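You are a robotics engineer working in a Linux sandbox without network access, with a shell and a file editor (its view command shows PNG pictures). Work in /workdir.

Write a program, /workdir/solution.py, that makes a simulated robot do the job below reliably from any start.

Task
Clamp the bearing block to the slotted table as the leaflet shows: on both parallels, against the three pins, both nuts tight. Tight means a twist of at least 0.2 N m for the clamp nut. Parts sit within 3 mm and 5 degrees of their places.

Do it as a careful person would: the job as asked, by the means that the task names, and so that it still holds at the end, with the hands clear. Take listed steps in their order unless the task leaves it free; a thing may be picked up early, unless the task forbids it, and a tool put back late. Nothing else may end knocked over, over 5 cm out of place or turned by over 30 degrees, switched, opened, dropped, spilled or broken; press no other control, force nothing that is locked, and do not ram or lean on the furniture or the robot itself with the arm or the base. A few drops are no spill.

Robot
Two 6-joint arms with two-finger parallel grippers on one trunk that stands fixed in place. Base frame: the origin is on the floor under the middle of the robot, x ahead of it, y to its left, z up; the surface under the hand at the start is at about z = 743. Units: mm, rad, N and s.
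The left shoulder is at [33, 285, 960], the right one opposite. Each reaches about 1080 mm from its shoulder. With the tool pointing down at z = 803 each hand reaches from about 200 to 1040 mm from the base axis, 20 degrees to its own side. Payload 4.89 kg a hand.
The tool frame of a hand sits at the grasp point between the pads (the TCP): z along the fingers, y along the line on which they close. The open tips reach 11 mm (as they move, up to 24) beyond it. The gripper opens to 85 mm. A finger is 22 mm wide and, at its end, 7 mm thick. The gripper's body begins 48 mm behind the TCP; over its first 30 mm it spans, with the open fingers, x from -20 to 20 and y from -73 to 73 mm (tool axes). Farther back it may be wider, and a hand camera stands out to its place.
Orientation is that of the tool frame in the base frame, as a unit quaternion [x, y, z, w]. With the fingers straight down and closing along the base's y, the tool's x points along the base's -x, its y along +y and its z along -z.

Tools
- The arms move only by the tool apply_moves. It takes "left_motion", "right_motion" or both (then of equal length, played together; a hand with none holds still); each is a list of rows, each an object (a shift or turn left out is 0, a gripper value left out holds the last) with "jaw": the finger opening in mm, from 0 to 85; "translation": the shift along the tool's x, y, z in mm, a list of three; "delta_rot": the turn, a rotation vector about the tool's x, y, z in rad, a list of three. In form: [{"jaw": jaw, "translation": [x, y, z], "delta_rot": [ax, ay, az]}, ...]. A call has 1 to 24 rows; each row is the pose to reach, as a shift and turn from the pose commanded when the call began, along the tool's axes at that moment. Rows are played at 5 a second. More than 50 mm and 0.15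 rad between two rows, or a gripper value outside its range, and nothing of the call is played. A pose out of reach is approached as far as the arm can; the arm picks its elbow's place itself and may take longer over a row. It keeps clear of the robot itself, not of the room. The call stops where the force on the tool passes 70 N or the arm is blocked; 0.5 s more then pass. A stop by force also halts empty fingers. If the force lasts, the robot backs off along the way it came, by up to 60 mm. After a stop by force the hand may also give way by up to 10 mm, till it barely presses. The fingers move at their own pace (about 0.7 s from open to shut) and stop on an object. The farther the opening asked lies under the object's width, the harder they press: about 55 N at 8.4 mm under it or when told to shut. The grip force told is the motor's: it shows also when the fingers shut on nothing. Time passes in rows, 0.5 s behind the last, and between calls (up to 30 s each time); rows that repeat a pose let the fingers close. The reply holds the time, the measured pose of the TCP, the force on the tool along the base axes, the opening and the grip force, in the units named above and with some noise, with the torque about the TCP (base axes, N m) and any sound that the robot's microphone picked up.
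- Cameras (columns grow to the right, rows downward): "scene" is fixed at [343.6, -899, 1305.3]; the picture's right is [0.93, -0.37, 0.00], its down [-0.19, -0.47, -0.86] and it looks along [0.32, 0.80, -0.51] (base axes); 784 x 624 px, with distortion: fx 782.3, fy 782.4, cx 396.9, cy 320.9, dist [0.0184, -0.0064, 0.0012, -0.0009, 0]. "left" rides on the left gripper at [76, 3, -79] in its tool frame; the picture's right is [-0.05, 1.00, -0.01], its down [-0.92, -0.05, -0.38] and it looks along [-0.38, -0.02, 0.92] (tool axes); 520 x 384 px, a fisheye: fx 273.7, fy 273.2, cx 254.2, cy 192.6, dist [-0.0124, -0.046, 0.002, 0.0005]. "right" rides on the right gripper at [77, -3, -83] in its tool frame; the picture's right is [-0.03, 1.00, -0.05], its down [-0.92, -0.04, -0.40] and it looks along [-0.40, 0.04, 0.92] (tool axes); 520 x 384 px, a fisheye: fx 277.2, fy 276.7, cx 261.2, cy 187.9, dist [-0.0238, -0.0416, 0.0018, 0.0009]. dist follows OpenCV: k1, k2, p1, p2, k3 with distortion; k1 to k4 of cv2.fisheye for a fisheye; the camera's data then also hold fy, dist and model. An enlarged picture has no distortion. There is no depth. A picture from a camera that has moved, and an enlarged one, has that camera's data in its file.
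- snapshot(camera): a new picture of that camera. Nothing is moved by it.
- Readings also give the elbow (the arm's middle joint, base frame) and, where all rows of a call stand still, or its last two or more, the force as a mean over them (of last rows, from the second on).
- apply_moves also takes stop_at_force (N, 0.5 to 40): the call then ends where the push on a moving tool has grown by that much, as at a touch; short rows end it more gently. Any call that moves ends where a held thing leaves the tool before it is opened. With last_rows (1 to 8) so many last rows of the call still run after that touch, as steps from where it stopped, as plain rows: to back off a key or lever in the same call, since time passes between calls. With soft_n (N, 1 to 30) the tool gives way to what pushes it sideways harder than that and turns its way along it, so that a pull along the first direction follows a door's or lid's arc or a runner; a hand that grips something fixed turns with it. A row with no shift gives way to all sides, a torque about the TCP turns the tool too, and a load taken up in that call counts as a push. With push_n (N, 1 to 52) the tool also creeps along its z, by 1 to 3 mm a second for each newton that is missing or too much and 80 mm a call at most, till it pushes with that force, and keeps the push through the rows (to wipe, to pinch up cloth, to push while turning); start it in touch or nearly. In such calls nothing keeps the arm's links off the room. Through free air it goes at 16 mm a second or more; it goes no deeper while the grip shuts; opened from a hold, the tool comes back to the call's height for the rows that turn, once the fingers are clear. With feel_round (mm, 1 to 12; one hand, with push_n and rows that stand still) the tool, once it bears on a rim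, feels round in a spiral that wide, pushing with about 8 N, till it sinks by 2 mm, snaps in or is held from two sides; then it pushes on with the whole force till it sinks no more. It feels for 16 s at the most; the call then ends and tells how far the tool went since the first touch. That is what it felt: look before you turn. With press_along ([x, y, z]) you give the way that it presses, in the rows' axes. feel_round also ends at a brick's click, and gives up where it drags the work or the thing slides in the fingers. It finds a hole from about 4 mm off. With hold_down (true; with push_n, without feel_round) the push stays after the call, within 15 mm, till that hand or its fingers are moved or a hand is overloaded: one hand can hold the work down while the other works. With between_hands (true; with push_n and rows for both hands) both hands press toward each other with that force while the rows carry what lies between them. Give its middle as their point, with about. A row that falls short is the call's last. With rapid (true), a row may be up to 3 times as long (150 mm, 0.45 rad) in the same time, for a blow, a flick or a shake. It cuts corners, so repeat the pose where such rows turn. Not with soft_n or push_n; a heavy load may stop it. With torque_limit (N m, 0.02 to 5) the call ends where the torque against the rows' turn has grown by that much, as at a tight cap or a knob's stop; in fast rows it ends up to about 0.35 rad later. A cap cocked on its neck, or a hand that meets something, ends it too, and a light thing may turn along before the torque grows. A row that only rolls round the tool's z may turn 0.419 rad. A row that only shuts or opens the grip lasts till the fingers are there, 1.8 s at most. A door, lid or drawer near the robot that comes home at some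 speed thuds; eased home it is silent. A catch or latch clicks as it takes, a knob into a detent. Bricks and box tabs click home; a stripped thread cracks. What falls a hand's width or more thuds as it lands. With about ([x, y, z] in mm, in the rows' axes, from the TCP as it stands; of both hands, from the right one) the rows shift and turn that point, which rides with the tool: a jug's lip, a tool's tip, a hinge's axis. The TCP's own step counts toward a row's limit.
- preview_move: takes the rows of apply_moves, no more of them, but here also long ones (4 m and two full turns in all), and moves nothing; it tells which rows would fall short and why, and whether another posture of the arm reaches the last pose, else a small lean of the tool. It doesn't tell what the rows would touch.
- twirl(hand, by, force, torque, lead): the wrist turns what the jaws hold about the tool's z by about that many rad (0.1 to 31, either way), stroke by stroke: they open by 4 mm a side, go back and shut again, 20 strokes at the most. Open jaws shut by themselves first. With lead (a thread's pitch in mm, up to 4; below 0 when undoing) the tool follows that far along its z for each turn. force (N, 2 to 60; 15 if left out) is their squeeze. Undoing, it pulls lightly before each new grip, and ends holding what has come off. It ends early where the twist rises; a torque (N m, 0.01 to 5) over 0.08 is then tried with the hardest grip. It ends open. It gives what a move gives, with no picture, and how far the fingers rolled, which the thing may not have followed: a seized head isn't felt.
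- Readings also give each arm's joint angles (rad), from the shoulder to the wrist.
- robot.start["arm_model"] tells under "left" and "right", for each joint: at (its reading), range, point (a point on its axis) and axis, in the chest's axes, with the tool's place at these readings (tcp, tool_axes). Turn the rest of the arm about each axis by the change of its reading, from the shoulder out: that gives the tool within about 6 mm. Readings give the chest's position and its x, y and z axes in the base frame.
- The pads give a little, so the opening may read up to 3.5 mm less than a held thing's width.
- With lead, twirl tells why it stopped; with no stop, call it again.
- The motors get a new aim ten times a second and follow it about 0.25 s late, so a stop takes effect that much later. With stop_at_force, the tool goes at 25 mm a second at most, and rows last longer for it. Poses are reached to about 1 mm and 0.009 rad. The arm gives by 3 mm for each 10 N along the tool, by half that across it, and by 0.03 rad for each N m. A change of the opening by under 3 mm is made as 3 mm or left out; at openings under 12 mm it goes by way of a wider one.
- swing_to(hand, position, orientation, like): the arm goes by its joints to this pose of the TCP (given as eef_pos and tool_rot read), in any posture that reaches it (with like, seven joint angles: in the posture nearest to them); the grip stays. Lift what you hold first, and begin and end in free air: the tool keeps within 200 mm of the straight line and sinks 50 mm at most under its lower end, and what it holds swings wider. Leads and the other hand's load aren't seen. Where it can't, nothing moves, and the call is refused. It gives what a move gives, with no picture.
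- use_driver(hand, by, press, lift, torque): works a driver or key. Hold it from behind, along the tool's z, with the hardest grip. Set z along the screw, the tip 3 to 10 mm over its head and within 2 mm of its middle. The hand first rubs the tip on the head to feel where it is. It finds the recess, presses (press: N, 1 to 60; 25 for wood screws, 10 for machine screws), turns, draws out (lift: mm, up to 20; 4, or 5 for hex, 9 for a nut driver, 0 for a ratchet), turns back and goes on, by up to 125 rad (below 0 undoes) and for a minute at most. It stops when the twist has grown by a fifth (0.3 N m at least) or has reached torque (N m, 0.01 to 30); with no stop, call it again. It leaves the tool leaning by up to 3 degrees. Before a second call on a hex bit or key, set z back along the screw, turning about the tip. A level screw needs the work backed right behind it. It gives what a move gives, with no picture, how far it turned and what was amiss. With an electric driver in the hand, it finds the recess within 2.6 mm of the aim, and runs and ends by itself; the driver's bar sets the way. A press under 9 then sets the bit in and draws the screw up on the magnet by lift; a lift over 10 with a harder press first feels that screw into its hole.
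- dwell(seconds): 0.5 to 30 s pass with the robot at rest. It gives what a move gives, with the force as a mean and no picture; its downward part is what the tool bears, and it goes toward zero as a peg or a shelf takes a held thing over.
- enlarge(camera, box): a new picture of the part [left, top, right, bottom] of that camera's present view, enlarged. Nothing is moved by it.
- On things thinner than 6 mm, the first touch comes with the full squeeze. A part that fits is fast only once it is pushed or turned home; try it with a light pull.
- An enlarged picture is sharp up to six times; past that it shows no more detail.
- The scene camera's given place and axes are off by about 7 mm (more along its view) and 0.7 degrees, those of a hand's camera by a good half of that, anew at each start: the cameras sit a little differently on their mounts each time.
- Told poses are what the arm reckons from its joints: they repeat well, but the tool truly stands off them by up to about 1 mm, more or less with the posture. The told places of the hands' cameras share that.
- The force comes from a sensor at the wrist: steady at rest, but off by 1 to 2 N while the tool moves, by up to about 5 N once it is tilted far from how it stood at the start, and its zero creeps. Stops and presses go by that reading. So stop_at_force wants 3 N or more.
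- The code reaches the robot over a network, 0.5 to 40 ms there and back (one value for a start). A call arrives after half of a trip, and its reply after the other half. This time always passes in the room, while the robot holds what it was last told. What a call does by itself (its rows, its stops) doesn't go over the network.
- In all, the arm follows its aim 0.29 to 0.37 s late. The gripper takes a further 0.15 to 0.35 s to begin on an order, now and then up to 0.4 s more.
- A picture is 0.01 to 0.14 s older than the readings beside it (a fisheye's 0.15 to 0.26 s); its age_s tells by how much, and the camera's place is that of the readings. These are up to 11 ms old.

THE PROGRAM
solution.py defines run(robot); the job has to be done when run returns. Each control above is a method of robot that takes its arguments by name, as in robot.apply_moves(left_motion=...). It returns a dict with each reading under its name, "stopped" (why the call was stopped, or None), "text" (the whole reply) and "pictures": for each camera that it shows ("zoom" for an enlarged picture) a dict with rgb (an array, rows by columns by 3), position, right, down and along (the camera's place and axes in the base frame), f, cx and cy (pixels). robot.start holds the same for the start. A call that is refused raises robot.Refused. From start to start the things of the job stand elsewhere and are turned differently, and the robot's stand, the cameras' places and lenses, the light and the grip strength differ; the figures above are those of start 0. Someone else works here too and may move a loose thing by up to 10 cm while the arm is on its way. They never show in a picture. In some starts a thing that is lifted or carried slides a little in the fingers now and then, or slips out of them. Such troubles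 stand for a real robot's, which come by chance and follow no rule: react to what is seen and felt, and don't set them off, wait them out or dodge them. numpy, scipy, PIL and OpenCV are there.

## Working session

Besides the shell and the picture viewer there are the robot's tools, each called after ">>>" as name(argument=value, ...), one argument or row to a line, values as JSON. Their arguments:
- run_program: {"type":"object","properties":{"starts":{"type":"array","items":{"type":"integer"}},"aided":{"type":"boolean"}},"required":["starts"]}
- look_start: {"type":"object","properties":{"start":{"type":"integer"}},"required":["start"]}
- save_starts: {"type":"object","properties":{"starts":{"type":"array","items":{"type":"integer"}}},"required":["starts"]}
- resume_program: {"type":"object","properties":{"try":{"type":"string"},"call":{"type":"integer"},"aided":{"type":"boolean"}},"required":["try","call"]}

Start 0 reads:
time: 0.0
left_eef_pos: [527.8, 188.6, 1095.0]
left_tool_rot: [-0.001, 1.0, 0.0, 0.0]
left_force: [0.0, 0.0, 0.0]
left_torque: [0.0, 0.0, 0.0]
left_opening: 85.2
left_grasp_force: 0.0
left_joint angles: [0.201, 0.037, 0.0, 1.656, 1.691, 1.571, 0.201]
left_elbow: [73.9, 409.9, 1385.0]
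right_eef_pos: [693.6, -251.9, 998.2]
right_tool_rot: [0.0, 1.0, 0.001, -0.001]
right_force: [0.0, 0.0, 0.0]
right_torque: [0.0, 0.0, 0.0]
right_opening: 85.2
right_grasp_force: 0.1
right_joint angles: [0.052, 0.401, 0.0, 1.457, 1.855, 1.569, 0.052]
right_elbow: [225.1, -404.2, 1351.3]
chest position: [-0.1, 0.1, 959.9]
chest axes: [[1.0, 0.0004, 0.0], [-0.0004, 1.0, 0.0], [0.0, 0.0, 1.0]]
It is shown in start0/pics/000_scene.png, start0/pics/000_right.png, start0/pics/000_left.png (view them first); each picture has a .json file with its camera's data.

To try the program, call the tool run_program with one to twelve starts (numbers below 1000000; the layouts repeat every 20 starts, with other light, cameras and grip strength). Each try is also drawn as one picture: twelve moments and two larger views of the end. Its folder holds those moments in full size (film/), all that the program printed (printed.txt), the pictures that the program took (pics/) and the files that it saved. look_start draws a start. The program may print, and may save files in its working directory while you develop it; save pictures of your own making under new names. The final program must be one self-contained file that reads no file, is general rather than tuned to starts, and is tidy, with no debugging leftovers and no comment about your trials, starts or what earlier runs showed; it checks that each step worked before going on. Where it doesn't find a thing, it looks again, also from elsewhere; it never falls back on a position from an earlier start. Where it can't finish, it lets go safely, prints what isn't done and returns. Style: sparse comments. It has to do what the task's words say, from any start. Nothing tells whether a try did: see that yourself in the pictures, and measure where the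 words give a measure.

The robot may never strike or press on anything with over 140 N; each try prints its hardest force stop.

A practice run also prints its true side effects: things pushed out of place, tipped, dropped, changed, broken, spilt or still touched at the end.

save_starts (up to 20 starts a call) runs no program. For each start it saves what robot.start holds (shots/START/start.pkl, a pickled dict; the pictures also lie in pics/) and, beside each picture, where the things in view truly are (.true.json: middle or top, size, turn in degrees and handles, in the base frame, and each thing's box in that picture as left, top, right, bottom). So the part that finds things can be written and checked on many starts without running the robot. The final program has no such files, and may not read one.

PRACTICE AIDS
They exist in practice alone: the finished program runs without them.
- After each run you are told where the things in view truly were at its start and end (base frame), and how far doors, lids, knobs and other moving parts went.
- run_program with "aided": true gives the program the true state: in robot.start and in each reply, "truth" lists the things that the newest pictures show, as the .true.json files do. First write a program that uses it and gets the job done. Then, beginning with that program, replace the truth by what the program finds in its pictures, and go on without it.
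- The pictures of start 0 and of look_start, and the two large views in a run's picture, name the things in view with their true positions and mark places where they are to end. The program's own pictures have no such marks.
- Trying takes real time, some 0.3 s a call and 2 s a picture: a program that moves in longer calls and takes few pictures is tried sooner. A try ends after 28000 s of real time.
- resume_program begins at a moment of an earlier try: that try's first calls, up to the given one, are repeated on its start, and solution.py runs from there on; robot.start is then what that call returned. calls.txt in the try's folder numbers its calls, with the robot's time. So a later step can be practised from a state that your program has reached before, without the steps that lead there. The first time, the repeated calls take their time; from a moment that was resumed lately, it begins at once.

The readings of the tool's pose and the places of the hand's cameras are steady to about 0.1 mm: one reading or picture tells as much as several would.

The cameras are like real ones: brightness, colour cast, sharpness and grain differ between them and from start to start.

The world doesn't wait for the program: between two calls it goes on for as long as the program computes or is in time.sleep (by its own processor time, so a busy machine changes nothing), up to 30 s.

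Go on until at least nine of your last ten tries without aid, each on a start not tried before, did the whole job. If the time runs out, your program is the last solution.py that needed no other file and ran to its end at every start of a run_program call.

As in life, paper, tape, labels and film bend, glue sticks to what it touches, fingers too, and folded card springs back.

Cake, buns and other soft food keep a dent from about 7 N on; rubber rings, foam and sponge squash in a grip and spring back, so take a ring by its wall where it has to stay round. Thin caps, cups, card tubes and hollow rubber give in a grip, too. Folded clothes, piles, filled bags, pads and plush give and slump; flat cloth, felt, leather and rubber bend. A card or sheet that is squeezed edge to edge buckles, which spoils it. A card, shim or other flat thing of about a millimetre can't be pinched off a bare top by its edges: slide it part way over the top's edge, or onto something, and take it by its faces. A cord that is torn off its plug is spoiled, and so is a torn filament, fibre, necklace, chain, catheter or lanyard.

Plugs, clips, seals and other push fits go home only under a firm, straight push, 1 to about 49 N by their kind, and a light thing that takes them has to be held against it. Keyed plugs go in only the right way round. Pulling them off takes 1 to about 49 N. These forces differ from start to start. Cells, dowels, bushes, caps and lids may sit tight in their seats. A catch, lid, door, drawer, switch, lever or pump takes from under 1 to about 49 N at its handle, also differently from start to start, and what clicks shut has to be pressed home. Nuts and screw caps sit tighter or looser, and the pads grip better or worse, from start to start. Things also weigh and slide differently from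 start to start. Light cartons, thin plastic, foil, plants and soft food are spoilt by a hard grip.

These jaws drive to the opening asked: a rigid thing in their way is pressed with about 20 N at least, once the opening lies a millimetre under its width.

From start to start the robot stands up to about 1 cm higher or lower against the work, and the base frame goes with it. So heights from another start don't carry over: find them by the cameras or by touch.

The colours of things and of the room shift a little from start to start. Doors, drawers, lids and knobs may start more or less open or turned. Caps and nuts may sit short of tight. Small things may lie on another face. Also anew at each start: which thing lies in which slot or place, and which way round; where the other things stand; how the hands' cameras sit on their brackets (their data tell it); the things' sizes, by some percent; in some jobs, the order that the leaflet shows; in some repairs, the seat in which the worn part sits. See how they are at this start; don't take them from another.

```bash
cd /workdir; ls -laR . | head -50; cat start0/pics/*.json; nproc; free -g; python3 -V
```

```text
.:
total 16
drwxr-xr-x  4 agent agent 4096 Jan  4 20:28 .
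drwxr-xr-x 22 root  root  4096 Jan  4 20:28 ..
drwxr-xr-x  2 agent agent 4096 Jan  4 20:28 pics
drwxr-xr-x  3 agent agent 4096 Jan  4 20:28 start0

./pics:
total 8
drwxr-xr-x 2 agent agent 4096 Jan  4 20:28 .
drwxr-xr-x 4 agent agent 4096 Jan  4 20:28 ..

./start0:
total 12
drwxr-xr-x 3 agent agent 4096 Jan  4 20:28 .
drwxr-xr-x 4 agent agent 4096 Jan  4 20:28 ..
drwxr-xr-x 2 agent agent 4096 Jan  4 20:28 pics

./start0/pics:
total 1248
drwxr-xr-x 2 agent agent   4096 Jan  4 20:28 .
drwxr-xr-x 3 agent agent   4096 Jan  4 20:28 ..
-rw-r--r-- 1 agent agent    271 Jan  1  1970 000_left.json
-rw-r--r-- 1 agent agent 250850 Jan  1  1970 000_left.png
-rw-r--r-- 1 agent agent    274 Jan  1  1970 000_right.json
-rw-r--r-- 1 agent agent 308315 Jan  1  1970 000_right.png
-rw-r--r-- 1 agent agent    276 Jan  1  1970 000_scene.json
-rw-r--r-- 1 agent agent 692140 Jan  1  1970 000_scene.png
{"position": [450.3, 191.8, 1174.9], "right": [0.0527, 0.9985, 0.0066], "down": [0.9221, -0.0513, 0.3833], "along": [0.3831, -0.0141, -0.9236], "f": 273.7, "cx": 254.2, "cy": 192.6, "fy": 273.2, "dist": [-0.0124, -0.046, 0.002, 0.0005], "model": "fisheye", "age_s": 0.16}{"position": [616.3, -255.0, 1080.0], "right": [0.0277, 0.9982, 0.0533], "down": [0.9165, -0.0467, 0.3975], "along": [0.3992, 0.0379, -0.9161], "f": 277.2, "cx": 261.2, "cy": 187.9, "fy": 276.7, "dist": [-0.0238, -0.0416, 0.0018, 0.0009], "model": "fisheye", "age_s": 0.159}{"position": [343.6, -899.0, 1305.3], "right": [0.9294, -0.3692, 0.0], "down": [-0.1871, -0.4709, -0.8621], "along": [0.3183, 0.8012, -0.5067], "f": 782.3, "cx": 396.9, "cy": 320.9, "fy": 782.4, "dist": [0.0184, -0.0064, 0.0012, -0.0009, 0], "model": "radial", "age_s": 0.066}2
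               total        used        free      shared  buff/cache   available
Mem:               3           0           3           0           0           3
Swap:              0           0           0
Python 3.13.15
```

View /workdir/start0/pics/000_scene.png

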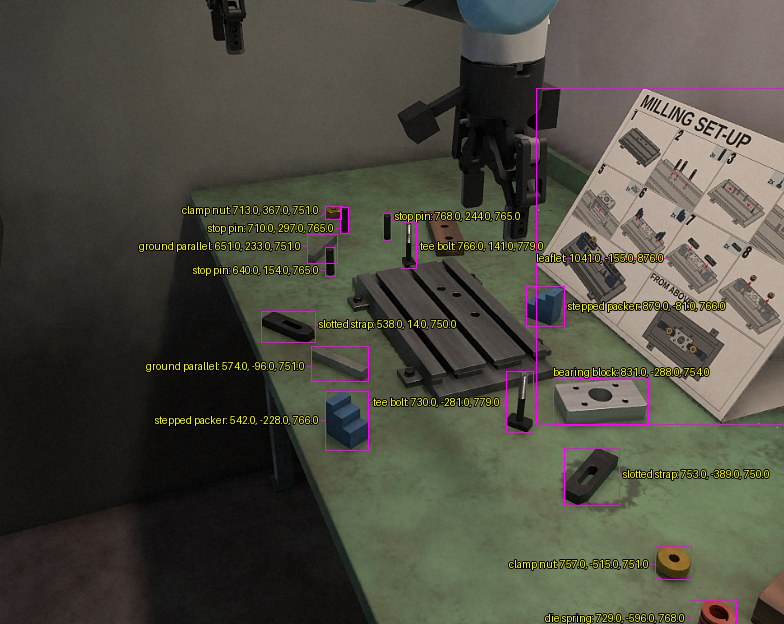

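View /workdir/start0/pics/000_right.png

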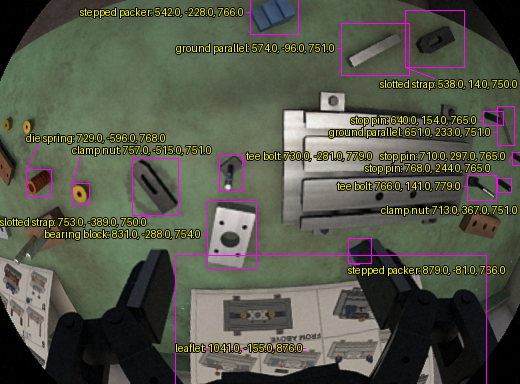

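View /workdir/start0/pics/000_left.png

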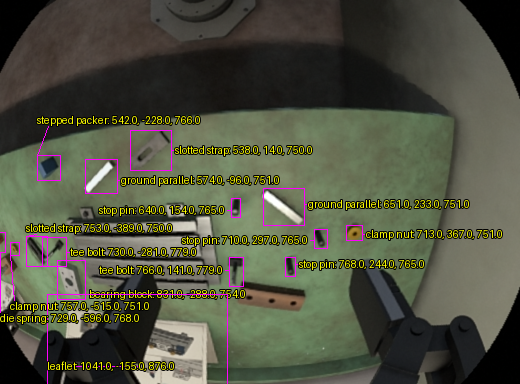

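>>> save_starts(
  starts=[0,1,2,3,4,5,6,7,8,9,10,11,12,13,14,15,16,17,18,19],
)

```text
shots/0: start.pkl, pics/000_scene.true.json, pics/000_right.true.json, pics/000_left.true.json
shots/1: start.pkl, pics/000_scene.true.json, pics/000_right.true.json, pics/000_left.true.json
shots/2: start.pkl, pics/000_scene.true.json, pics/000_right.true.json, pics/000_left.true.json
shots/3: start.pkl, pics/000_scene.true.json, pics/000_right.true.json, pics/000_left.true.json
shots/4: start.pkl, pics/000_scene.true.json, pics/000_right.true.json, pics/000_left.true.json
shots/5: start.pkl, pics/000_scene.true.json, pics/000_right.true.json, pics/000_left.true.json
shots/6: start.pkl, pics/000_scene.true.json, pics/000_right.true.json, pics/000_left.true.json
shots/7: start.pkl, pics/000_scene.true.json, pics/000_right.true.json, pics/000_left.true.json
shots/8: start.pkl, pics/000_scene.true.json, pics/000_right.true.json, pics/000_left.true.json
shots/9: start.pkl, pics/000_scene.true.json, pics/000_right.true.json, pics/000_left.true.json
shots/10: start.pkl, pics/000_scene.true.json, pics/000_right.true.json, pics/000_left.true.json
shots/11: start.pkl, pics/000_scene.true.json, pics/000_right.true.json, pics/000_left.true.json
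shots/12: start.pkl, pics/000_scene.true.json, pics/000_right.true.json, pics/000_left.true.json
shots/13: start.pkl, pics/000_scene.true.json, pics/000_right.true.json, pics/000_left.true.json
shots/14: start.pkl, pics/000_scene.true.json, pics/000_right.true.json, pics/000_left.true.json
shots/15: start.pkl, pics/000_scene.true.json, pics/000_right.true.json, pics/000_left.true.json
shots/16: start.pkl, pics/000_scene.true.json, pics/000_right.true.json, pics/000_left.true.json
shots/17: start.pkl, pics/000_scene.true.json, pics/000_right.true.json, pics/000_left.true.json
shots/18: start.pkl, pics/000_scene.true.json, pics/000_right.true.json, pics/000_left.true.json
shots/19: start.pkl, pics/000_scene.true.json, pics/000_right.true.json, pics/000_left.true.json
```

```bash
cd /workdir; ls . shots shots/0 shots/0/pics; cat shots/0/pics/*scene*.true.json; pip list 2>/dev/null
```

```text
.:
pics
shots
start0

shots:
0
1
10
11
12
13
14
15
16
17
18
19
2
3
4
5
6
7
8
9

shots/0:
pics
start.pkl

shots/0/pics:
000_left.json
000_left.png
000_left.true.json
000_right.json
000_right.png
000_right.true.json
000_scene.json
000_scene.png
000_scene.true.json
{"time_s": 0.0, "things": [{"name": "bearing block", "centre": [831.0, -288.0, 754.0], "size": [94.0, 52.0, 21.0], "yaw": -15.0, "tilt": 0, "foot_top_z": [743.0, 764.0], "box": [553, 379, 648, 425]}, {"name": "stop pin", "centre": [710.0, 297.0, 765.0], "size": [12.0, 12.0, 44.0], "yaw": 15.0, "tilt": 0, "foot_top_z": [743.0, 787.0], "box": [340, 207, 348, 233]}, {"name": "stop pin", "centre": [768.0, 244.0, 765.0], "size": [12.0, 12.0, 44.0], "yaw": -179.0, "tilt": 0, "foot_top_z": [743.0, 787.0], "box": [383, 213, 391, 240]}, {"name": "stop pin", "centre": [640.0, 154.0, 765.0], "size": [12.0, 12.0, 44.0], "yaw": 120.0, "tilt":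 0, "foot_top_z": [743.0, 787.0], "box": [325, 247, 335, 276]}, {"name": "tee bolt", "centre": [766.0, 141.0, 779.0], "size": [27.0, 18.0, 72.0], "yaw": -96.0, "tilt": 0, "foot_top_z": [743.0, 815.0], "box": [401, 222, 416, 268]}, {"name": "ground parallel", "centre": [651.0, 233.0, 751.0], "size": [83.0, 13.0, 15.0], "yaw": 47.0, "tilt": 0, "foot_top_z": [743.0, 758.0], "box": [307, 234, 337, 263]}, {"name": "stepped packer", "centre": [879.0, -81.0, 766.0], "size": [40.0, 27.0, 46.0], "yaw": -59.0, "tilt": 0, "foot_top_z": [743.0, 789.0], "box": [526, 286, 564, 326]}, {"name": "slotted strap", "centre": [538.0, 14.0, 750.0], "size": [79.0, 25.0, 13.0], "yaw": 122.0, "tilt": 0, "foot_top_z": [743.0, 756.0], "box": [261, 311, 315, 342]}, {"name": "tee bolt", "centre": [730.0, -281.0, 779.0], "size": [27.0, 18.0, 72.0], "yaw": -54.0, "tilt": 0, "foot_top_z": [743.0, 815.0], "box": [506, 371, 533, 432]}, {"name": "ground parallel", "centre": [574.0, -96.0, 751.0], "size": [83.0, 13.0, 15.0], "yaw": 122.0, "tilt": 0, "foot_top_z": [743.0, 758.0], "box": [311, 346, 368, 381]}, {"name": "stepped packer", "centre": [542.0, -228.0, 766.0], "size": [40.0, 27.0, 46.0], "yaw": 114.0, "tilt": 0, "foot_top_z": [743.0, 789.0], "box": [325, 391, 368, 450]}, {"name": "slotted strap", "centre": [753.0, -389.0, 750.0], "size": [79.0, 25.0, 13.0], "yaw": 30.0, "tilt": 0, "foot_top_z": [743.0, 756.0], "box": [564, 448, 619, 505]}, {"name": "clamp nut", "centre": [713.0, 367.0, 751.0], "size": [29.0, 29.0, 15.0], "yaw": -63.0, "tilt": 0, "foot_top_z": [744.0, 758.0], "box": [325, 206, 341, 219]}, {"name": "clamp nut", "centre": [757.0, -515.0, 751.0], "size": [29.0, 29.0, 15.0], "yaw": -17.0, "tilt": 0, "foot_top_z": [744.0, 758.0], "box": [655, 546, 691, 579]}, {"name": "leaflet", "centre":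 [1041.0, -155.0, 876.0], "size": [420.0, 193.0, 265.0], "yaw": -91.0, "tilt": 0, "foot_top_z": [743.0, 1009.0], "box": [536, 88, 799, 424]}, {"name": "die spring", "centre": [729.0, -596.0, 768.0], "size": [25.0, 25.0, 50.0], "yaw": -99.0, "tilt": 0, "foot_top_z": [743.0, 793.0], "box": [691, 600, 736, 645]}]}
```

```bash
cd /workdir; python3 - <<'E'
import json,pickle,numpy as np
d=pickle.load(open('shots/0/start.pkl','rb'))
for k,v in d.items():
    if k=='pictures': 
        for c,p in v.items(): print(c,{a:(b if a!='rgb' else b.shape) for a,b in p.items()})
    else: print(k,':',v)
for s in range(20):
    T={}
    for c in ['scene','left','right']:
        j=json.load(open(f'shots/{s}/pics/000_{c}.true.json'))
        for t in j['things']: T[(t['name'],tuple(t.get('centre',t.get('top',[]))))]=t
        if s==0: print([k for k in j])
    d=pickle.load(open(f'shots/{s}/start.pkl','rb'))
    print('--',s,d['left_eef_pos'],d['right_eef_pos'],d['pictures']['scene']['position'])
    if s<4:
      for k in sorted(T): print('  ',{a:b for a,b in T[k].items() if a!='box'})
    else: print([k[0] for k in sorted(T)])
E
python3 -c "import cv2,scipy,numpy,PIL;print(cv2.__version__,scipy.__version__,numpy.__version__)"; which gcc g++ cc; python3 -c "import torch"; python3 -c "import matplotlib"; python3 -c "import sklearn"
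```

```text
stopped : None
text : time: 0.0
left_eef_pos: [527.8, 188.6, 1095.0]
left_tool_rot: [-0.001, 1.0, 0.0, 0.0]
left_force: [0.0, 0.0, 0.0]
left_torque: [0.0, 0.0, 0.0]
left_opening: 85.2
left_grasp_force: 0.0
left_joint angles: [0.201, 0.037, 0.0, 1.656, 1.691, 1.571, 0.201]
left_elbow: [73.9, 409.9, 1385.0]
right_eef_pos: [693.6, -251.9, 998.2]
right_tool_rot: [0.0, 1.0, 0.001, -0.001]
right_force: [0.0, 0.0, 0.0]
right_torque: [0.0, 0.0, 0.0]
right_opening: 85.2
right_grasp_force: 0.1
right_joint angles: [0.052, 0.401, 0.0, 1.457, 1.855, 1.569, 0.052]
right_elbow: [225.1, -404.2, 1351.3]
chest position: [-0.1, 0.1, 959.9]
chest axes: [[1.0, 0.0004, 0.0], [-0.0004, 1.0, 0.0], [0.0, 0.0, 1.0]]
time : 0.0
left_eef_pos : [527.8, 188.6, 1095.0]
left_tool_rot : [-0.001, 1.0, 0.0, 0.0]
left_force : [0.0, 0.0, 0.0]
left_torque : [0.0, 0.0, 0.0]
left_opening : 85.2
left_grasp_force : 0.0
left_joint angles : [0.201, 0.037, 0.0, 1.656, 1.691, 1.571, 0.201]
left_elbow : [73.9, 409.9, 1385.0]
right_eef_pos : [693.6, -251.9, 998.2]
right_tool_rot : [0.0, 1.0, 0.001, -0.001]
right_force : [0.0, 0.0, 0.0]
right_torque : [0.0, 0.0, 0.0]
right_opening : 85.2
right_grasp_force : 0.1
right_joint angles : [0.052, 0.401, 0.0, 1.457, 1.855, 1.569, 0.052]
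right_elbow : [225.1, -404.2, 1351.3]
chest position : [-0.1, 0.1, 959.9]
chest axes : [[1.0, 0.0004, 0.0], [-0.0004, 1.0, 0.0], [0.0, 0.0, 1.0]]
scene {'position': array([ 343.6, -899. , 1305.3]), 'right': array([ 0.9294, -0.3692,  0.    ]), 'down': array([-0.1871, -0.4709, -0.8621]), 'along': array([ 0.3183,  0.8012, -0.5067]), 'f': 782.3, 'cx': 396.9, 'cy': 320.9, 'fy': 782.4, 'dist': array([ 0.0184, -0.0064,  0.0012, -0.0009,  0.    ]), 'model': 'radial', 'age_s': 0.066, 'rgb': (624, 784, 3)}
right {'position': array([ 616.3, -255. , 1080. ]), 'right': array([0.0277, 0.9982, 0.0533]), 'down': array([ 0.9165, -0.0467,  0.3975]), 'along': array([ 0.3992,  0.0379, -0.9161]), 'f': 277.2, 'cx': 261.2, 'cy': 187.9, 'fy': 276.7, 'dist': array([-0.0238, -0.0416,  0.0018,  0.0009]), 'model': 'fisheye', 'age_s': 0.159, 'rgb': (384, 520, 3)}
left {'position': array([ 450.3,  191.8, 1174.9]), 'right': array([0.0527, 0.9985, 0.0066]), 'down': array([ 0.9221, -0.0513,  0.3833]), 'along': array([ 0.3831, -0.0141, -0.9236]), 'f': 273.7, 'cx': 254.2, 'cy': 192.6, 'fy': 273.2, 'dist': array([-0.0124, -0.046 ,  0.002 ,  0.0005]), 'model': 'fisheye', 'age_s': 0.16, 'rgb': (384, 520, 3)}
arm_model : {'left': {'at': [0.20019, 0.03665, 0.0, 1.65562, 1.69175, 1.5708, 0.20106], 'range': [[-2.96706, 2.96706], [-1.65806, 1.95477], [0.0, 0.0], [0.03491, 2.86234], [-1.15192, 4.76475], [-2.96706, 2.96706], [-3.05433, 3.05433]], 'point': [[60.0, 420.0, 0.0], [32.6, 284.8, 0.0], [32.6, 284.8, 0.0], [73.9, 410.0, 424.7], [455.2, 332.6, 377.2], [430.0, 208.2, 377.2], [527.9, 188.3, 277.2]], 'axis': [[0.0, 0.0, -1.0], [0.1989, 0.98, 0.0], [0.0, 0.0, 0.0], [0.1989, 0.98, 0.0], [-0.1989, -0.98, 0.0], [0.98, -0.1989, -0.0005], [0.0005, -0.0001, 1.0]], 'slides': [False, False, False, False, False, False,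 False], 'tcp': [527.9, 188.3, 135.1], 'tool_axes': [[-1.0, -0.0008, 0.0005], [-0.0008, 1.0, 0.0001], [-0.0005, 0.0001, -1.0]]}, 'right': {'at': [0.05184, 0.40055, 0.0, 1.457, 1.85616, 1.56818, 0.05306], 'range': [[-2.96706, 2.96706], [-1.65806, 1.95477], [0.0, 0.0], [0.03491, 2.86234], [-1.15192, 4.76475], [-2.96706, 2.96706], [-3.05433, 3.05433]], 'point': [[60.0, -420.0, 0.0], [52.8, -282.2, 0.0], [52.8, -282.2, 0.0], [225.1, -404.4, 391.4], [600.6, -384.9, 280.5], [594.0, -258.1, 280.5], [693.7, -252.6, 180.3]], 'axis': [[0.0, 0.0, 1.0], [-0.0519, 0.9987, 0.0], [0.0, 0.0, 0.0], [-0.0519, 0.9987, 0.0], [0.0519, -0.9987, 0.0], [-0.9987, -0.0519, 0.0015], [-0.0017, 0.0025, -1.0]], 'slides': [False, False, False, False, False, False, False], 'tcp': [693.5, -252.3, 38.3], 'tool_axes': [[-1.0, 0.0011, 0.0017], [0.0011, 1.0, 0.0025], [-0.0017, 0.0025, -1.0]]}}
['time_s', 'things']
['time_s', 'things']
['time_s', 'things']
-- 0 [527.8, 188.6, 1095.0] [693.6, -251.9, 998.2] [ 343.6 -899.  1305.3]
   {'name': 'bearing block', 'centre': [831.0, -288.0, 754.0], 'size': [94.0, 52.0, 21.0], 'yaw': -15.0, 'tilt': 0, 'foot_top_z': [743.0, 764.0]}
   {'name': 'clamp nut', 'centre': [713.0, 367.0, 751.0], 'size': [29.0, 29.0, 15.0], 'yaw': -63.0, 'tilt': 0, 'foot_top_z': [744.0, 758.0]}
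   {'name': 'clamp nut', 'centre': [757.0, -515.0, 751.0], 'size': [29.0, 29.0, 15.0], 'yaw': -17.0, 'tilt': 0, 'foot_top_z': [744.0, 758.0]}
   {'name': 'die spring', 'centre': [729.0, -596.0, 768.0], 'size': [25.0, 25.0, 50.0], 'yaw': -99.0, 'tilt': 0, 'foot_top_z': [743.0, 793.0]}
   {'name': 'ground parallel', 'centre': [574.0, -96.0, 751.0], 'size': [83.0, 13.0, 15.0], 'yaw': 122.0, 'tilt': 0, 'foot_top_z': [743.0, 758.0]}
   {'name': 'ground parallel', 'centre': [651.0, 233.0, 751.0], 'size': [83.0, 13.0, 15.0], 'yaw': 47.0, 'tilt': 0, 'foot_top_z': [743.0, 758.0]}
   {'name': 'leaflet', 'centre': [1041.0, -155.0, 876.0], 'size': [420.0, 193.0, 265.0], 'yaw': -91.0, 'tilt': 0, 'foot_top_z': [743.0, 1009.0]}
   {'name': 'slotted strap', 'centre': [538.0, 14.0, 750.0], 'size': [79.0, 25.0, 13.0], 'yaw': 122.0, 'tilt': 0, 'foot_top_z': [743.0, 756.0]}
   {'name': 'slotted strap', 'centre': [753.0, -389.0, 750.0], 'size': [79.0, 25.0, 13.0], 'yaw': 30.0, 'tilt': 0, 'foot_top_z': [743.0, 756.0]}
   {'name': 'stepped packer', 'centre': [542.0, -228.0, 766.0], 'size': [40.0, 27.0, 46.0], 'yaw': 114.0, 'tilt': 0, 'foot_top_z': [743.0, 789.0]}
   {'name': 'stepped packer', 'centre': [879.0, -81.0, 766.0], 'size': [40.0, 27.0, 46.0], 'yaw': -59.0, 'tilt': 0, 'foot_top_z': [743.0, 789.0]}
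   {'name': 'stop pin', 'centre': [640.0, 154.0, 765.0], 'size': [12.0, 12.0, 44.0], 'yaw': 120.0, 'tilt': 0, 'foot_top_z': [743.0, 787.0]}
   {'name': 'stop pin', 'centre': [710.0, 297.0, 765.0], 'size': [12.0, 12.0, 44.0], 'yaw': 15.0, 'tilt': 0, 'foot_top_z': [743.0, 787.0]}
   {'name': 'stop pin', 'centre': [768.0, 244.0, 765.0], 'size': [12.0, 12.0, 44.0], 'yaw': -179.0, 'tilt': 0, 'foot_top_z': [743.0, 787.0]}
   {'name': 'tee bolt', 'centre': [730.0, -281.0, 779.0], 'size': [27.0, 18.0, 72.0], 'yaw': -54.0, 'tilt': 0, 'foot_top_z': [743.0, 815.0]}
   {'name': 'tee bolt', 'centre': [766.0, 141.0, 779.0], 'size': [27.0, 18.0, 72.0], 'yaw': -96.0, 'tilt': 0, 'foot_top_z': [743.0, 815.0]}
-- 1 [560.2, 15.2, 1046.4] [495.4, -358.2, 1056.2] [  303.9 -1073.7  1095.6]
   {'name': 'bearing block', 'centre': [770.0, -470.0, 753.0], 'size': [96.0, 54.0, 21.0], 'yaw': -98.0, 'tilt': 0, 'foot_top_z': [742.0, 764.0]}
   {'name': 'clamp nut', 'centre': [674.0, -503.0, 750.0], 'size': [30.0, 30.0, 15.0], 'yaw': -130.0, 'tilt': 0, 'foot_top_z': [742.0, 757.0]}
   {'name': 'clamp nut', 'centre': [675.0, 172.0, 750.0], 'size': [30.0, 30.0, 15.0], 'yaw': 161.0, 'tilt': 0, 'foot_top_z': [742.0, 757.0]}
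   {'name': 'dowel block', 'centre': [852.0, 91.0, 754.0], 'size': [139.0, 47.0, 24.0], 'yaw': -112.0, 'tilt': 0, 'foot_top_z': [742.0, 766.0]}
   {'name': 'ground parallel', 'centre': [438.0, -536.0, 750.0], 'size': [86.0, 13.0, 15.0], 'yaw': 102.0, 'tilt': 0, 'foot_top_z': [742.0, 757.0]}
   {'name': 'ground parallel', 'centre': [640.0, 49.0, 750.0], 'size': [86.0, 13.0, 15.0], 'yaw': 98.0, 'tilt': 0, 'foot_top_z': [742.0, 757.0]}
   {'name': 'slotted strap', 'centre': [509.0, -325.0, 749.0], 'size': [81.0, 26.0, 13.0], 'yaw': -95.0, 'tilt': 0, 'foot_top_z': [742.0, 755.0]}
   {'name': 'slotted strap', 'centre': [561.0, -182.0, 749.0], 'size': [81.0, 26.0, 13.0], 'yaw': -132.0, 'tilt': 0, 'foot_top_z': [742.0, 755.0]}
   {'name': 'stepped packer', 'centre': [561.0, -428.0, 766.0], 'size': [41.0, 28.0, 47.0], 'yaw': -43.0, 'tilt': 0, 'foot_top_z': [742.0, 790.0]}
   {'name': 'stepped packer', 'centre': [827.0, -237.0, 766.0], 'size': [41.0, 28.0, 47.0], 'yaw': 141.0, 'tilt': 0, 'foot_top_z': [742.0, 790.0]}
   {'name': 'stop pin', 'centre': [795.0, 130.0, 765.0], 'size': [13.0, 13.0, 45.0], 'yaw': 92.0, 'tilt': 0, 'foot_top_z': [742.0, 787.0]}
   {'name': 'stop pin', 'centre': [869.0, -48.0, 765.0], 'size': [13.0, 13.0, 45.0], 'yaw': 159.0, 'tilt': 0, 'foot_top_z': [742.0, 787.0]}
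   {'name': 'stop pin', 'centre': [911.0, 78.0, 765.0], 'size': [13.0, 13.0, 45.0], 'yaw': 53.0, 'tilt': 0, 'foot_top_z': [742.0, 787.0]}
   {'name': 'tee bolt', 'centre': [766.0, 43.0, 779.0], 'size': [28.0, 18.0, 74.0], 'yaw': -112.0, 'tilt': 0, 'foot_top_z': [742.0, 816.0]}
   {'name': 'tee bolt', 'centre': [784.0, -375.0, 779.0], 'size': [28.0, 18.0, 74.0], 'yaw': -116.0, 'tilt': 0, 'foot_top_z': [742.0, 816.0]}
-- 2 [611.5, 452.6, 1022.6] [552.5, -94.7, 987.8] [  -13.6 -1330.9  1310.9]
   {'name': 'bearing block', 'centre': [928.0, -78.0, 753.0], 'size': [94.0, 52.0, 21.0], 'yaw': 48.0, 'tilt': 0, 'foot_top_z': [742.0, 763.0]}
   {'name': 'clamp nut', 'centre': [586.0, 589.0, 750.0], 'size': [29.0, 29.0, 15.0], 'yaw': 27.0, 'tilt': 0, 'foot_top_z': [742.0, 757.0]}
   {'name': 'clamp nut', 'centre': [805.0, -152.0, 750.0], 'size': [29.0, 29.0, 15.0], 'yaw': 4.0, 'tilt': 0, 'foot_top_z': [742.0, 757.0]}
   {'name': 'dowel block', 'centre': [719.0, 512.0, 754.0], 'size': [136.0, 46.0, 23.0], 'yaw': -82.0, 'tilt': 0, 'foot_top_z': [742.0, 765.0]}
   {'name': 'ground parallel', 'centre': [531.0, 235.0, 750.0], 'size': [84.0, 13.0, 15.0], 'yaw': 54.0, 'tilt': 0, 'foot_top_z': [742.0, 757.0]}
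   {'name': 'ground parallel', 'centre': [565.0, 120.0, 750.0], 'size': [84.0, 13.0, 15.0], 'yaw': -123.0, 'tilt': 0, 'foot_top_z': [742.0, 757.0]}
   {'name': 'slotted strap', 'centre': [602.0, 399.0, 749.0], 'size': [80.0, 25.0, 13.0], 'yaw': 139.0, 'tilt': 0, 'foot_top_z': [742.0, 755.0]}
   {'name': 'slotted strap', 'centre': [615.0, 30.0, 749.0], 'size': [80.0, 25.0, 13.0], 'yaw': -1.0, 'tilt': 0, 'foot_top_z': [742.0, 755.0]}
   {'name': 'stepped packer', 'centre': [692.0, 395.0, 765.0], 'size': [40.0, 27.0, 46.0], 'yaw': 180.0, 'tilt': 0, 'foot_top_z': [742.0, 788.0]}
   {'name': 'stepped packer', 'centre': [881.0, 31.0, 765.0], 'size': [40.0, 27.0, 46.0], 'yaw': -171.0, 'tilt': 0, 'foot_top_z': [742.0, 788.0]}
   {'name': 'stop pin', 'centre': [713.0, 559.0, 773.0], 'size': [12.0, 12.0, 44.0], 'yaw': -82.0, 'tilt': 0, 'foot_top_z': [751.0, 795.0]}
   {'name': 'stop pin', 'centre': [799.0, 444.0, 764.0], 'size': [12.0, 12.0, 44.0], 'yaw': 77.0, 'tilt': 0, 'foot_top_z': [742.0, 786.0]}
   {'name': 'stop pin', 'centre': [886.0, 234.0, 764.0], 'size': [12.0, 12.0, 44.0], 'yaw': 14.0, 'tilt': 0, 'foot_top_z': [742.0, 786.0]}
   {'name': 'stripper nut', 'centre': [736.0, -365.0, 749.0], 'size': [23.0, 23.0, 13.0], 'yaw': 103.0, 'tilt': 0, 'foot_top_z': [742.0, 756.0]}
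   {'name': 'tee bolt', 'centre': [656.0, 498.0, 778.0], 'size': [27.0, 18.0, 72.0], 'yaw': -67.0, 'tilt': 0, 'foot_top_z': [742.0, 815.0]}
   {'name': 'tee bolt', 'centre': [873.0, 114.0, 778.0], 'size': [27.0, 18.0, 72.0], 'yaw': -112.0, 'tilt': 0, 'foot_top_z': [742.0, 815.0]}
-- 3 [547.5, 327.9, 1070.8] [639.8, -90.5, 977.3] [ -79.5 -845.7 1348.9]
   {'name': 'bearing block', 'centre': [794.0, -234.0, 741.0], 'size': [86.0, 48.0, 19.0], 'yaw': 18.0, 'tilt': 0, 'foot_top_z': [731.0, 750.0]}
   {'name': 'clamp nut', 'centre': [634.0, 433.0, 738.0], 'size': [27.0, 27.0, 13.0], 'yaw': 18.0, 'tilt': 0, 'foot_top_z': [731.0, 744.0]}
   {'name': 'clamp nut', 'centre': [723.0, -208.0, 738.0], 'size': [27.0, 27.0, 13.0], 'yaw': 178.0, 'tilt': 0, 'foot_top_z': [731.0, 744.0]}
   {'name': 'die spring', 'centre': [715.0, -409.0, 757.0], 'size': [24.0, 24.0, 52.0], 'yaw': -109.0, 'tilt': 0, 'foot_top_z': [731.0, 783.0]}
   {'name': 'dowel block', 'centre': [744.0, 313.0, 742.0], 'size': [124.0, 42.0, 21.0], 'yaw': -48.0, 'tilt': 0, 'foot_top_z': [731.0, 752.0]}
   {'name': 'ground parallel', 'centre': [588.0, 5.0, 738.0], 'size': [77.0, 11.0, 13.0], 'yaw': 63.0, 'tilt': 0, 'foot_top_z': [731.0, 744.0]}
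   {'name': 'ground parallel', 'centre': [827.0, 242.0, 738.0], 'size': [77.0, 11.0, 13.0], 'yaw': -99.0, 'tilt': 0, 'foot_top_z': [731.0, 744.0]}
   {'name': 'slotted strap', 'centre': [544.0, 120.0, 737.0], 'size': [73.0, 23.0, 11.0], 'yaw': 84.0, 'tilt': 0, 'foot_top_z': [731.0, 742.0]}
   {'name': 'slotted strap', 'centre': [618.0, -219.0, 737.0], 'size': [73.0, 23.0, 11.0], 'yaw': 31.0, 'tilt': 0, 'foot_top_z': [731.0, 742.0]}
   {'name': 'stepped packer', 'centre': [572.0, -78.0, 752.0], 'size': [36.0, 25.0, 42.0], 'yaw': -109.0, 'tilt': 0, 'foot_top_z': [731.0, 773.0]}
   {'name': 'stepped packer', 'centre': [837.0, 333.0, 752.0], 'size': [36.0, 25.0, 42.0], 'yaw': 19.0, 'tilt': 0, 'foot_top_z': [731.0, 773.0]}
   {'name': 'stop pin', 'centre': [636.0, 373.0, 751.0], 'size': [11.0, 11.0, 40.0], 'yaw': -134.0, 'tilt': 0, 'foot_top_z': [731.0, 771.0]}
   {'name': 'stop pin', 'centre': [648.0, 302.0, 751.0], 'size': [11.0, 11.0, 40.0], 'yaw': -103.0, 'tilt': 0, 'foot_top_z': [731.0, 771.0]}
   {'name': 'stop pin', 'centre': [693.0, 261.0, 751.0], 'size': [11.0, 11.0, 40.0], 'yaw': 79.0, 'tilt': 0, 'foot_top_z': [731.0, 771.0]}
   {'name': 'tee bolt', 'centre': [566.0, 264.0, 764.0], 'size': [25.0, 16.0, 66.0], 'yaw': -106.0, 'tilt': 0, 'foot_top_z': [731.0, 797.0]}
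   {'name': 'tee bolt', 'centre': [757.0, -182.0, 764.0], 'size': [25.0, 16.0, 66.0], 'yaw': -95.0, 'tilt': 0, 'foot_top_z': [731.0, 797.0]}
-- 4 [625.5, 303.0, 992.1] [559.8, -224.1, 1067.7] [ 241.8 -921.2 1212.9]
['bearing block', 'clamp nut', 'clamp nut', 'dowel block', 'ground parallel', 'ground parallel', 'leaflet', 'slotted strap', 'slotted strap', 'stepped packer', 'stepped packer', 'stop pin', 'stop pin', 'stop pin', 'tee bolt', 'tee bolt']
-- 5 [502.3, 249.1, 1014.3] [583.0, -164.8, 1047.2] [  32.5 -522.9 1146.3]
['bearing block', 'clamp nut', 'clamp nut', 'dowel block', 'ground parallel', 'ground parallel', 'slotted strap', 'slotted strap', 'stepped packer', 'stepped packer', 'stop pin', 'stop pin', 'stop pin', 'tee bolt', 'tee bolt']
-- 6 [633.7, 311.0, 1015.9] [698.2, -285.0, 1023.7] [  -85.2 -1000.5  1353.2]
['bearing block', 'clamp nut', 'clamp nut', 'dowel block', 'ground parallel', 'ground parallel', 'leaflet', 'slotted strap', 'slotted strap', 'stepped packer', 'stepped packer', 'stop pin', 'stop pin', 'stop pin', 'tee bolt', 'tee bolt']
-- 7 [521.3, 545.1, 980.4] [560.1, -5.0, 984.0] [  396.7 -1082.9  1139.2]
['bearing block', 'clamp nut', 'clamp nut', 'dowel block', 'ground parallel', 'ground parallel', 'slotted strap', 'slotted strap', 'stepped packer', 'stepped packer', 'stop pin', 'stop pin', 'stop pin', 'tee bolt', 'tee bolt']
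-- 8 [548.6, 227.0, 1061.7] [611.2, -192.4, 1022.0] [ 382.9 -907.2 1059.6]
['bearing block', 'clamp nut', 'clamp nut', 'ground parallel', 'ground parallel', 'slotted strap', 'slotted strap', 'stepped packer', 'stepped packer', 'stop pin', 'stop pin', 'stop pin', 'tee bolt', 'tee bolt']
-- 9 [597.2, 217.7, 1022.6] [650.4, -347.3, 1031.5] [  146.3 -1163.5  1420.4]
['bearing block', 'clamp nut', 'clamp nut', 'die spring', 'dowel block', 'ground parallel', 'ground parallel', 'slotted strap', 'slotted strap', 'stepped packer', 'stepped packer', 'stop pin', 'stop pin', 'stop pin', 'tee bolt', 'tee bolt']
-- 10 [505.1, 243.1, 1080.0] [605.4, -211.0, 1001.4] [  233.1 -1213.3  1351.9]
['bearing block', 'clamp nut', 'clamp nut', 'die spring', 'dowel block', 'ground parallel', 'ground parallel', 'slotted strap', 'slotted strap', 'stepped packer', 'stepped packer', 'stop pin', 'stop pin', 'stop pin', 'tee bolt', 'tee bolt']
-- 11 [475.3, 367.1, 1047.0] [554.9, -72.9, 1049.3] [  555.6 -1078.6  1274.9]
['bearing block', 'clamp nut', 'clamp nut', 'dowel block', 'ground parallel', 'ground parallel', 'slotted strap', 'slotted strap', 'stepped packer', 'stepped packer', 'stop pin', 'stop pin', 'stop pin', 'tee bolt', 'tee bolt']
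-- 12 [612.1, 302.7, 1017.9] [535.0, -166.9, 1001.5] [ -121.6 -1095.7  1119.6]
['bearing block', 'clamp nut', 'clamp nut', 'dowel block', 'ground parallel', 'ground parallel', 'leaflet', 'slotted strap', 'slotted strap', 'stepped packer', 'stepped packer', 'stop pin', 'stop pin', 'stop pin', 'tee bolt', 'tee bolt']
-- 13 [552.0, 220.0, 1081.1] [625.2, -299.8, 1081.2] [ -66.9 -595.7 1240.1]
['bearing block', 'clamp nut', 'clamp nut', 'dowel block', 'ground parallel', 'ground parallel', 'leaflet', 'slotted strap', 'slotted strap', 'stepped packer', 'stepped packer', 'stop pin', 'stop pin', 'stop pin', 'tee bolt', 'tee bolt']
-- 14 [647.9, 299.5, 1075.8] [597.9, -263.9, 1031.0] [ 241.7 -871.4 1186.6]
['bearing block', 'clamp nut', 'clamp nut', 'die spring', 'dowel block', 'ground parallel', 'ground parallel', 'slotted strap', 'slotted strap', 'stepped packer', 'stepped packer', 'stop pin', 'stop pin', 'stop pin', 'tee bolt', 'tee bolt']
-- 15 [553.4, 392.7, 1030.6] [540.1, -150.5, 1083.0] [ 330.1 -836.  1290.5]
['bearing block', 'clamp nut', 'clamp nut', 'dowel block', 'ground parallel', 'ground parallel', 'slotted strap', 'slotted strap', 'stepped packer', 'stepped packer', 'stop pin', 'stop pin', 'stop pin', 'tee bolt', 'tee bolt']
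-- 16 [501.7, 335.3, 1016.7] [546.5, -124.4, 1070.0] [  95.2 -636.4 1228.2]
['bearing block', 'clamp nut', 'clamp nut', 'dowel block', 'ground parallel', 'ground parallel', 'slotted strap', 'slotted strap', 'stepped packer', 'stepped packer', 'stop pin', 'stop pin', 'stop pin', 'tee bolt', 'tee bolt']
-- 17 [598.1, 244.5, 1089.7] [538.6, -157.3, 994.2] [ 615.4 -845.3 1246.3]
['bearing block', 'clamp nut', 'clamp nut', 'dowel block', 'ground parallel', 'ground parallel', 'slotted strap', 'slotted strap', 'stepped packer', 'stepped packer', 'stop pin', 'stop pin', 'stop pin', 'tee bolt', 'tee bolt']
-- 18 [533.7, 170.9, 1019.5] [680.9, -397.3, 1061.6] [  322. -1012.  1140.]
['bearing block', 'clamp nut', 'clamp nut', 'die spring', 'ground parallel', 'ground parallel', 'guide pillar', 'slotted strap', 'slotted strap', 'stepped packer', 'stepped packer', 'stop pin', 'stop pin', 'stop pin', 'tee bolt', 'tee bolt']
-- 19 [525.3, 196.1, 1063.7] [523.9, -198.8, 1085.9] [  20.7 -816.3 1129.4]
['bearing block', 'clamp nut', 'clamp nut', 'dowel block', 'ground parallel', 'ground parallel', 'slotted strap', 'slotted strap', 'stepped packer', 'stepped packer', 'stop pin', 'stop pin', 'stop pin', 'tee bolt', 'tee bolt']
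4.12.0 1.16.1 2.3.5which: no gcc in (/usr/local/sbin:/usr/local/bin:/usr/sbin:/usr/bin:/sbin:/bin)
which: no g++ in (/usr/local/sbin:/usr/local/bin:/usr/sbin:/usr/bin:/sbin:/bin)
which: no cc in (/usr/local/sbin:/usr/local/bin:/usr/sbin:/usr/bin:/sbin:/bin)
Traceback (most recent call last):
  File "<string>", line 1, in <module>
    import torch
ModuleNotFoundError: No module named 'torch'
Traceback (most recent call last):
  File "<string>", line 1, in <module>
    import matplotlib
ModuleNotFoundError: No module named 'matplotlib'
Traceback (most recent call last):
  File "<string>", line 1, in <module>
    import sklearn
ModuleNotFoundError: No module named 'sklearn'
```

```bash
cd /workdir; mkdir -p v; python3 - <<'E'
import pickle,numpy as np,cv2
for k in range(0,20,4):
    ims=[pickle.load(open(f'shots/{s}/start.pkl','rb'))['pictures']['scene']['rgb'] for s in range(k,k+4)]
    print([i.shape for i in ims])
    ims=[cv2.resize(i,(784,624)) for i in ims]
    cv2.imwrite(f'v/scene{k}.png',np.vstack([np.hstack(ims[:2]),np.hstack(ims[2:])])[:,:,::-1])
E
```

```text
[(624, 784, 3), (624, 784, 3), (624, 784, 3), (624, 784, 3)]
[(624, 784, 3), (624, 784, 3), (624, 784, 3), (624, 784, 3)]
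[(624, 784, 3), (624, 784, 3), (624, 784, 3), (624, 784, 3)]
[(624, 784, 3), (624, 784, 3), (624, 784, 3), (624, 784, 3)]
[(624, 784, 3), (624, 784, 3), (624, 784, 3), (624, 784, 3)]
```

View /workdir/v/scene0.png

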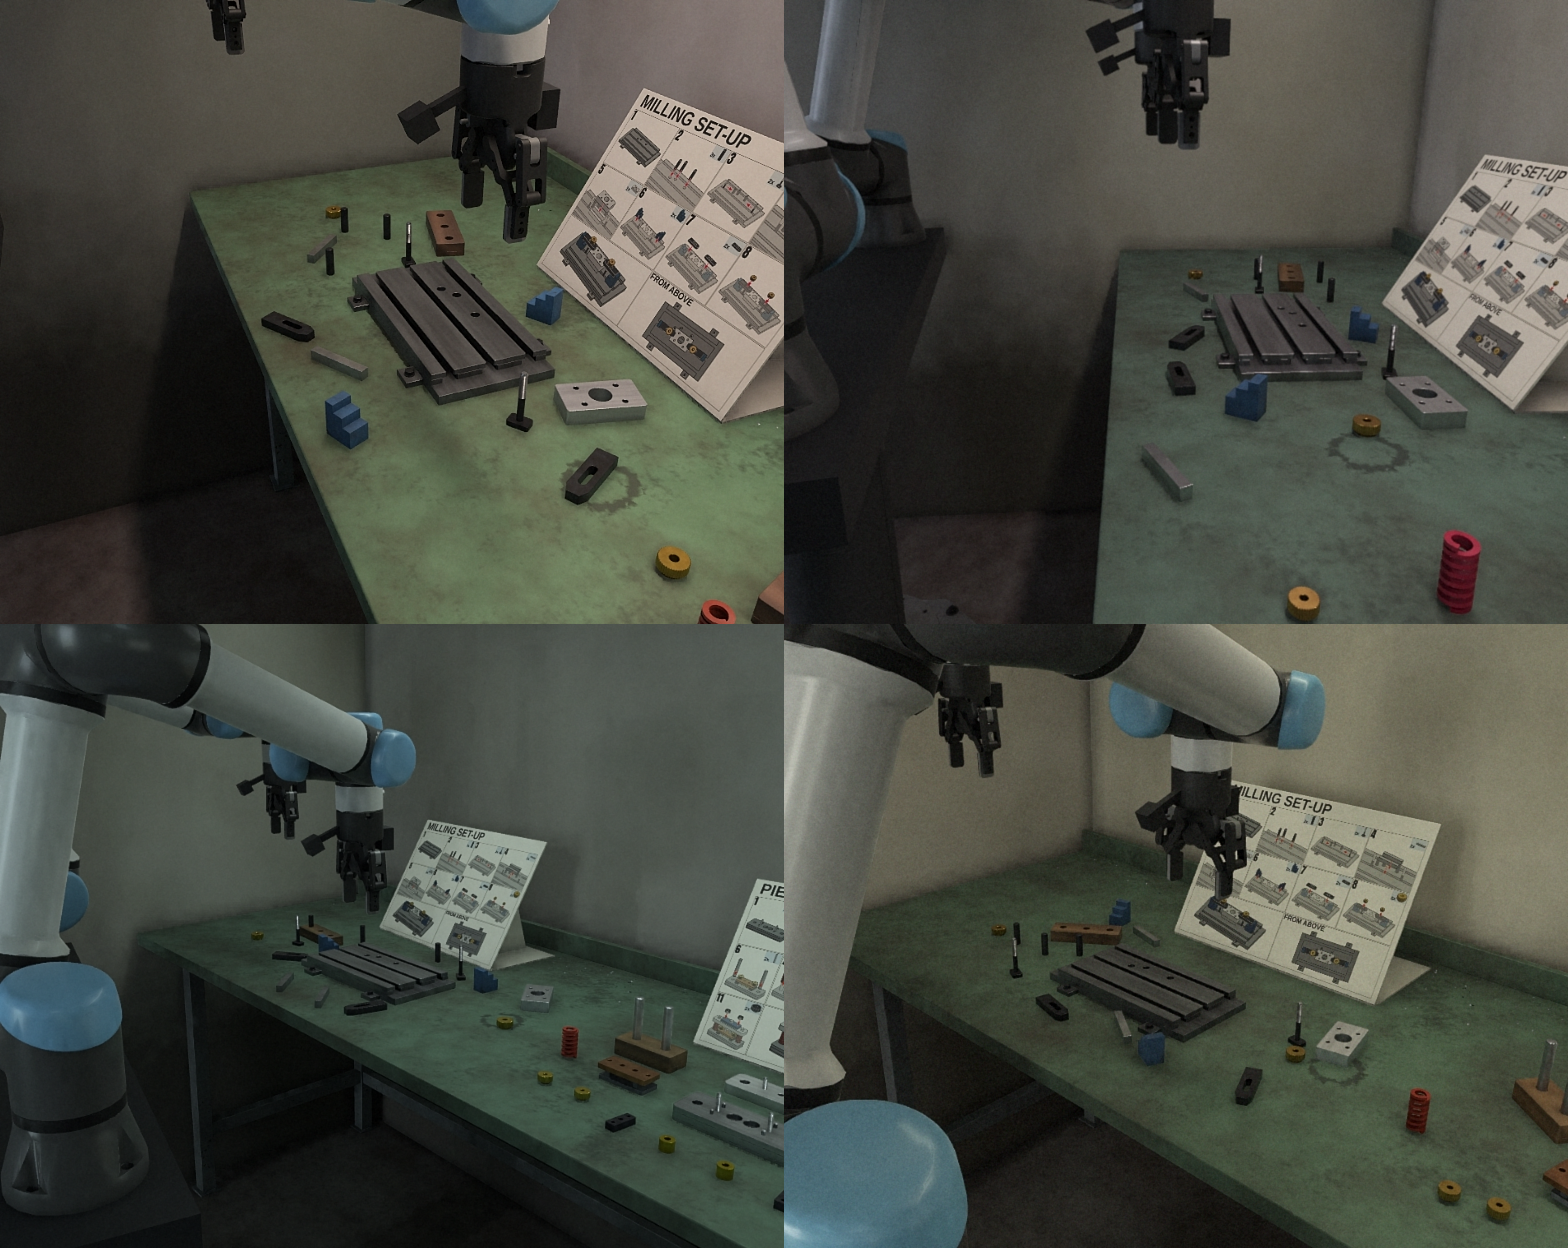

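```bash
cd /workdir; cat > solution.py <<'E'
def run(robot):
    r=robot.apply_moves(right_motion=[{"translation":[25*i,-10*i,-10*i]} for i in range(1,9)])
    print(r['text']); print(r.keys(), r['pictures'].keys())
    print(robot.start.get('truth'))
    robot.enlarge(camera='scene',box=[380,150,670,380])
    for b in [[410,170,540,274],[480,180,610,284],[540,200,670,304],[385,230,515,334],[450,240,580,344],[520,250,650,354],[480,280,610,384],[255,290,475,440]]:
        r=robot.enlarge(camera='scene',box=b)
    print(r['text']); print({k:(v if k!='rgb' else v.shape) for k,v in r['pictures']['zoom'].items()})
E
```

```text
(no output)
```

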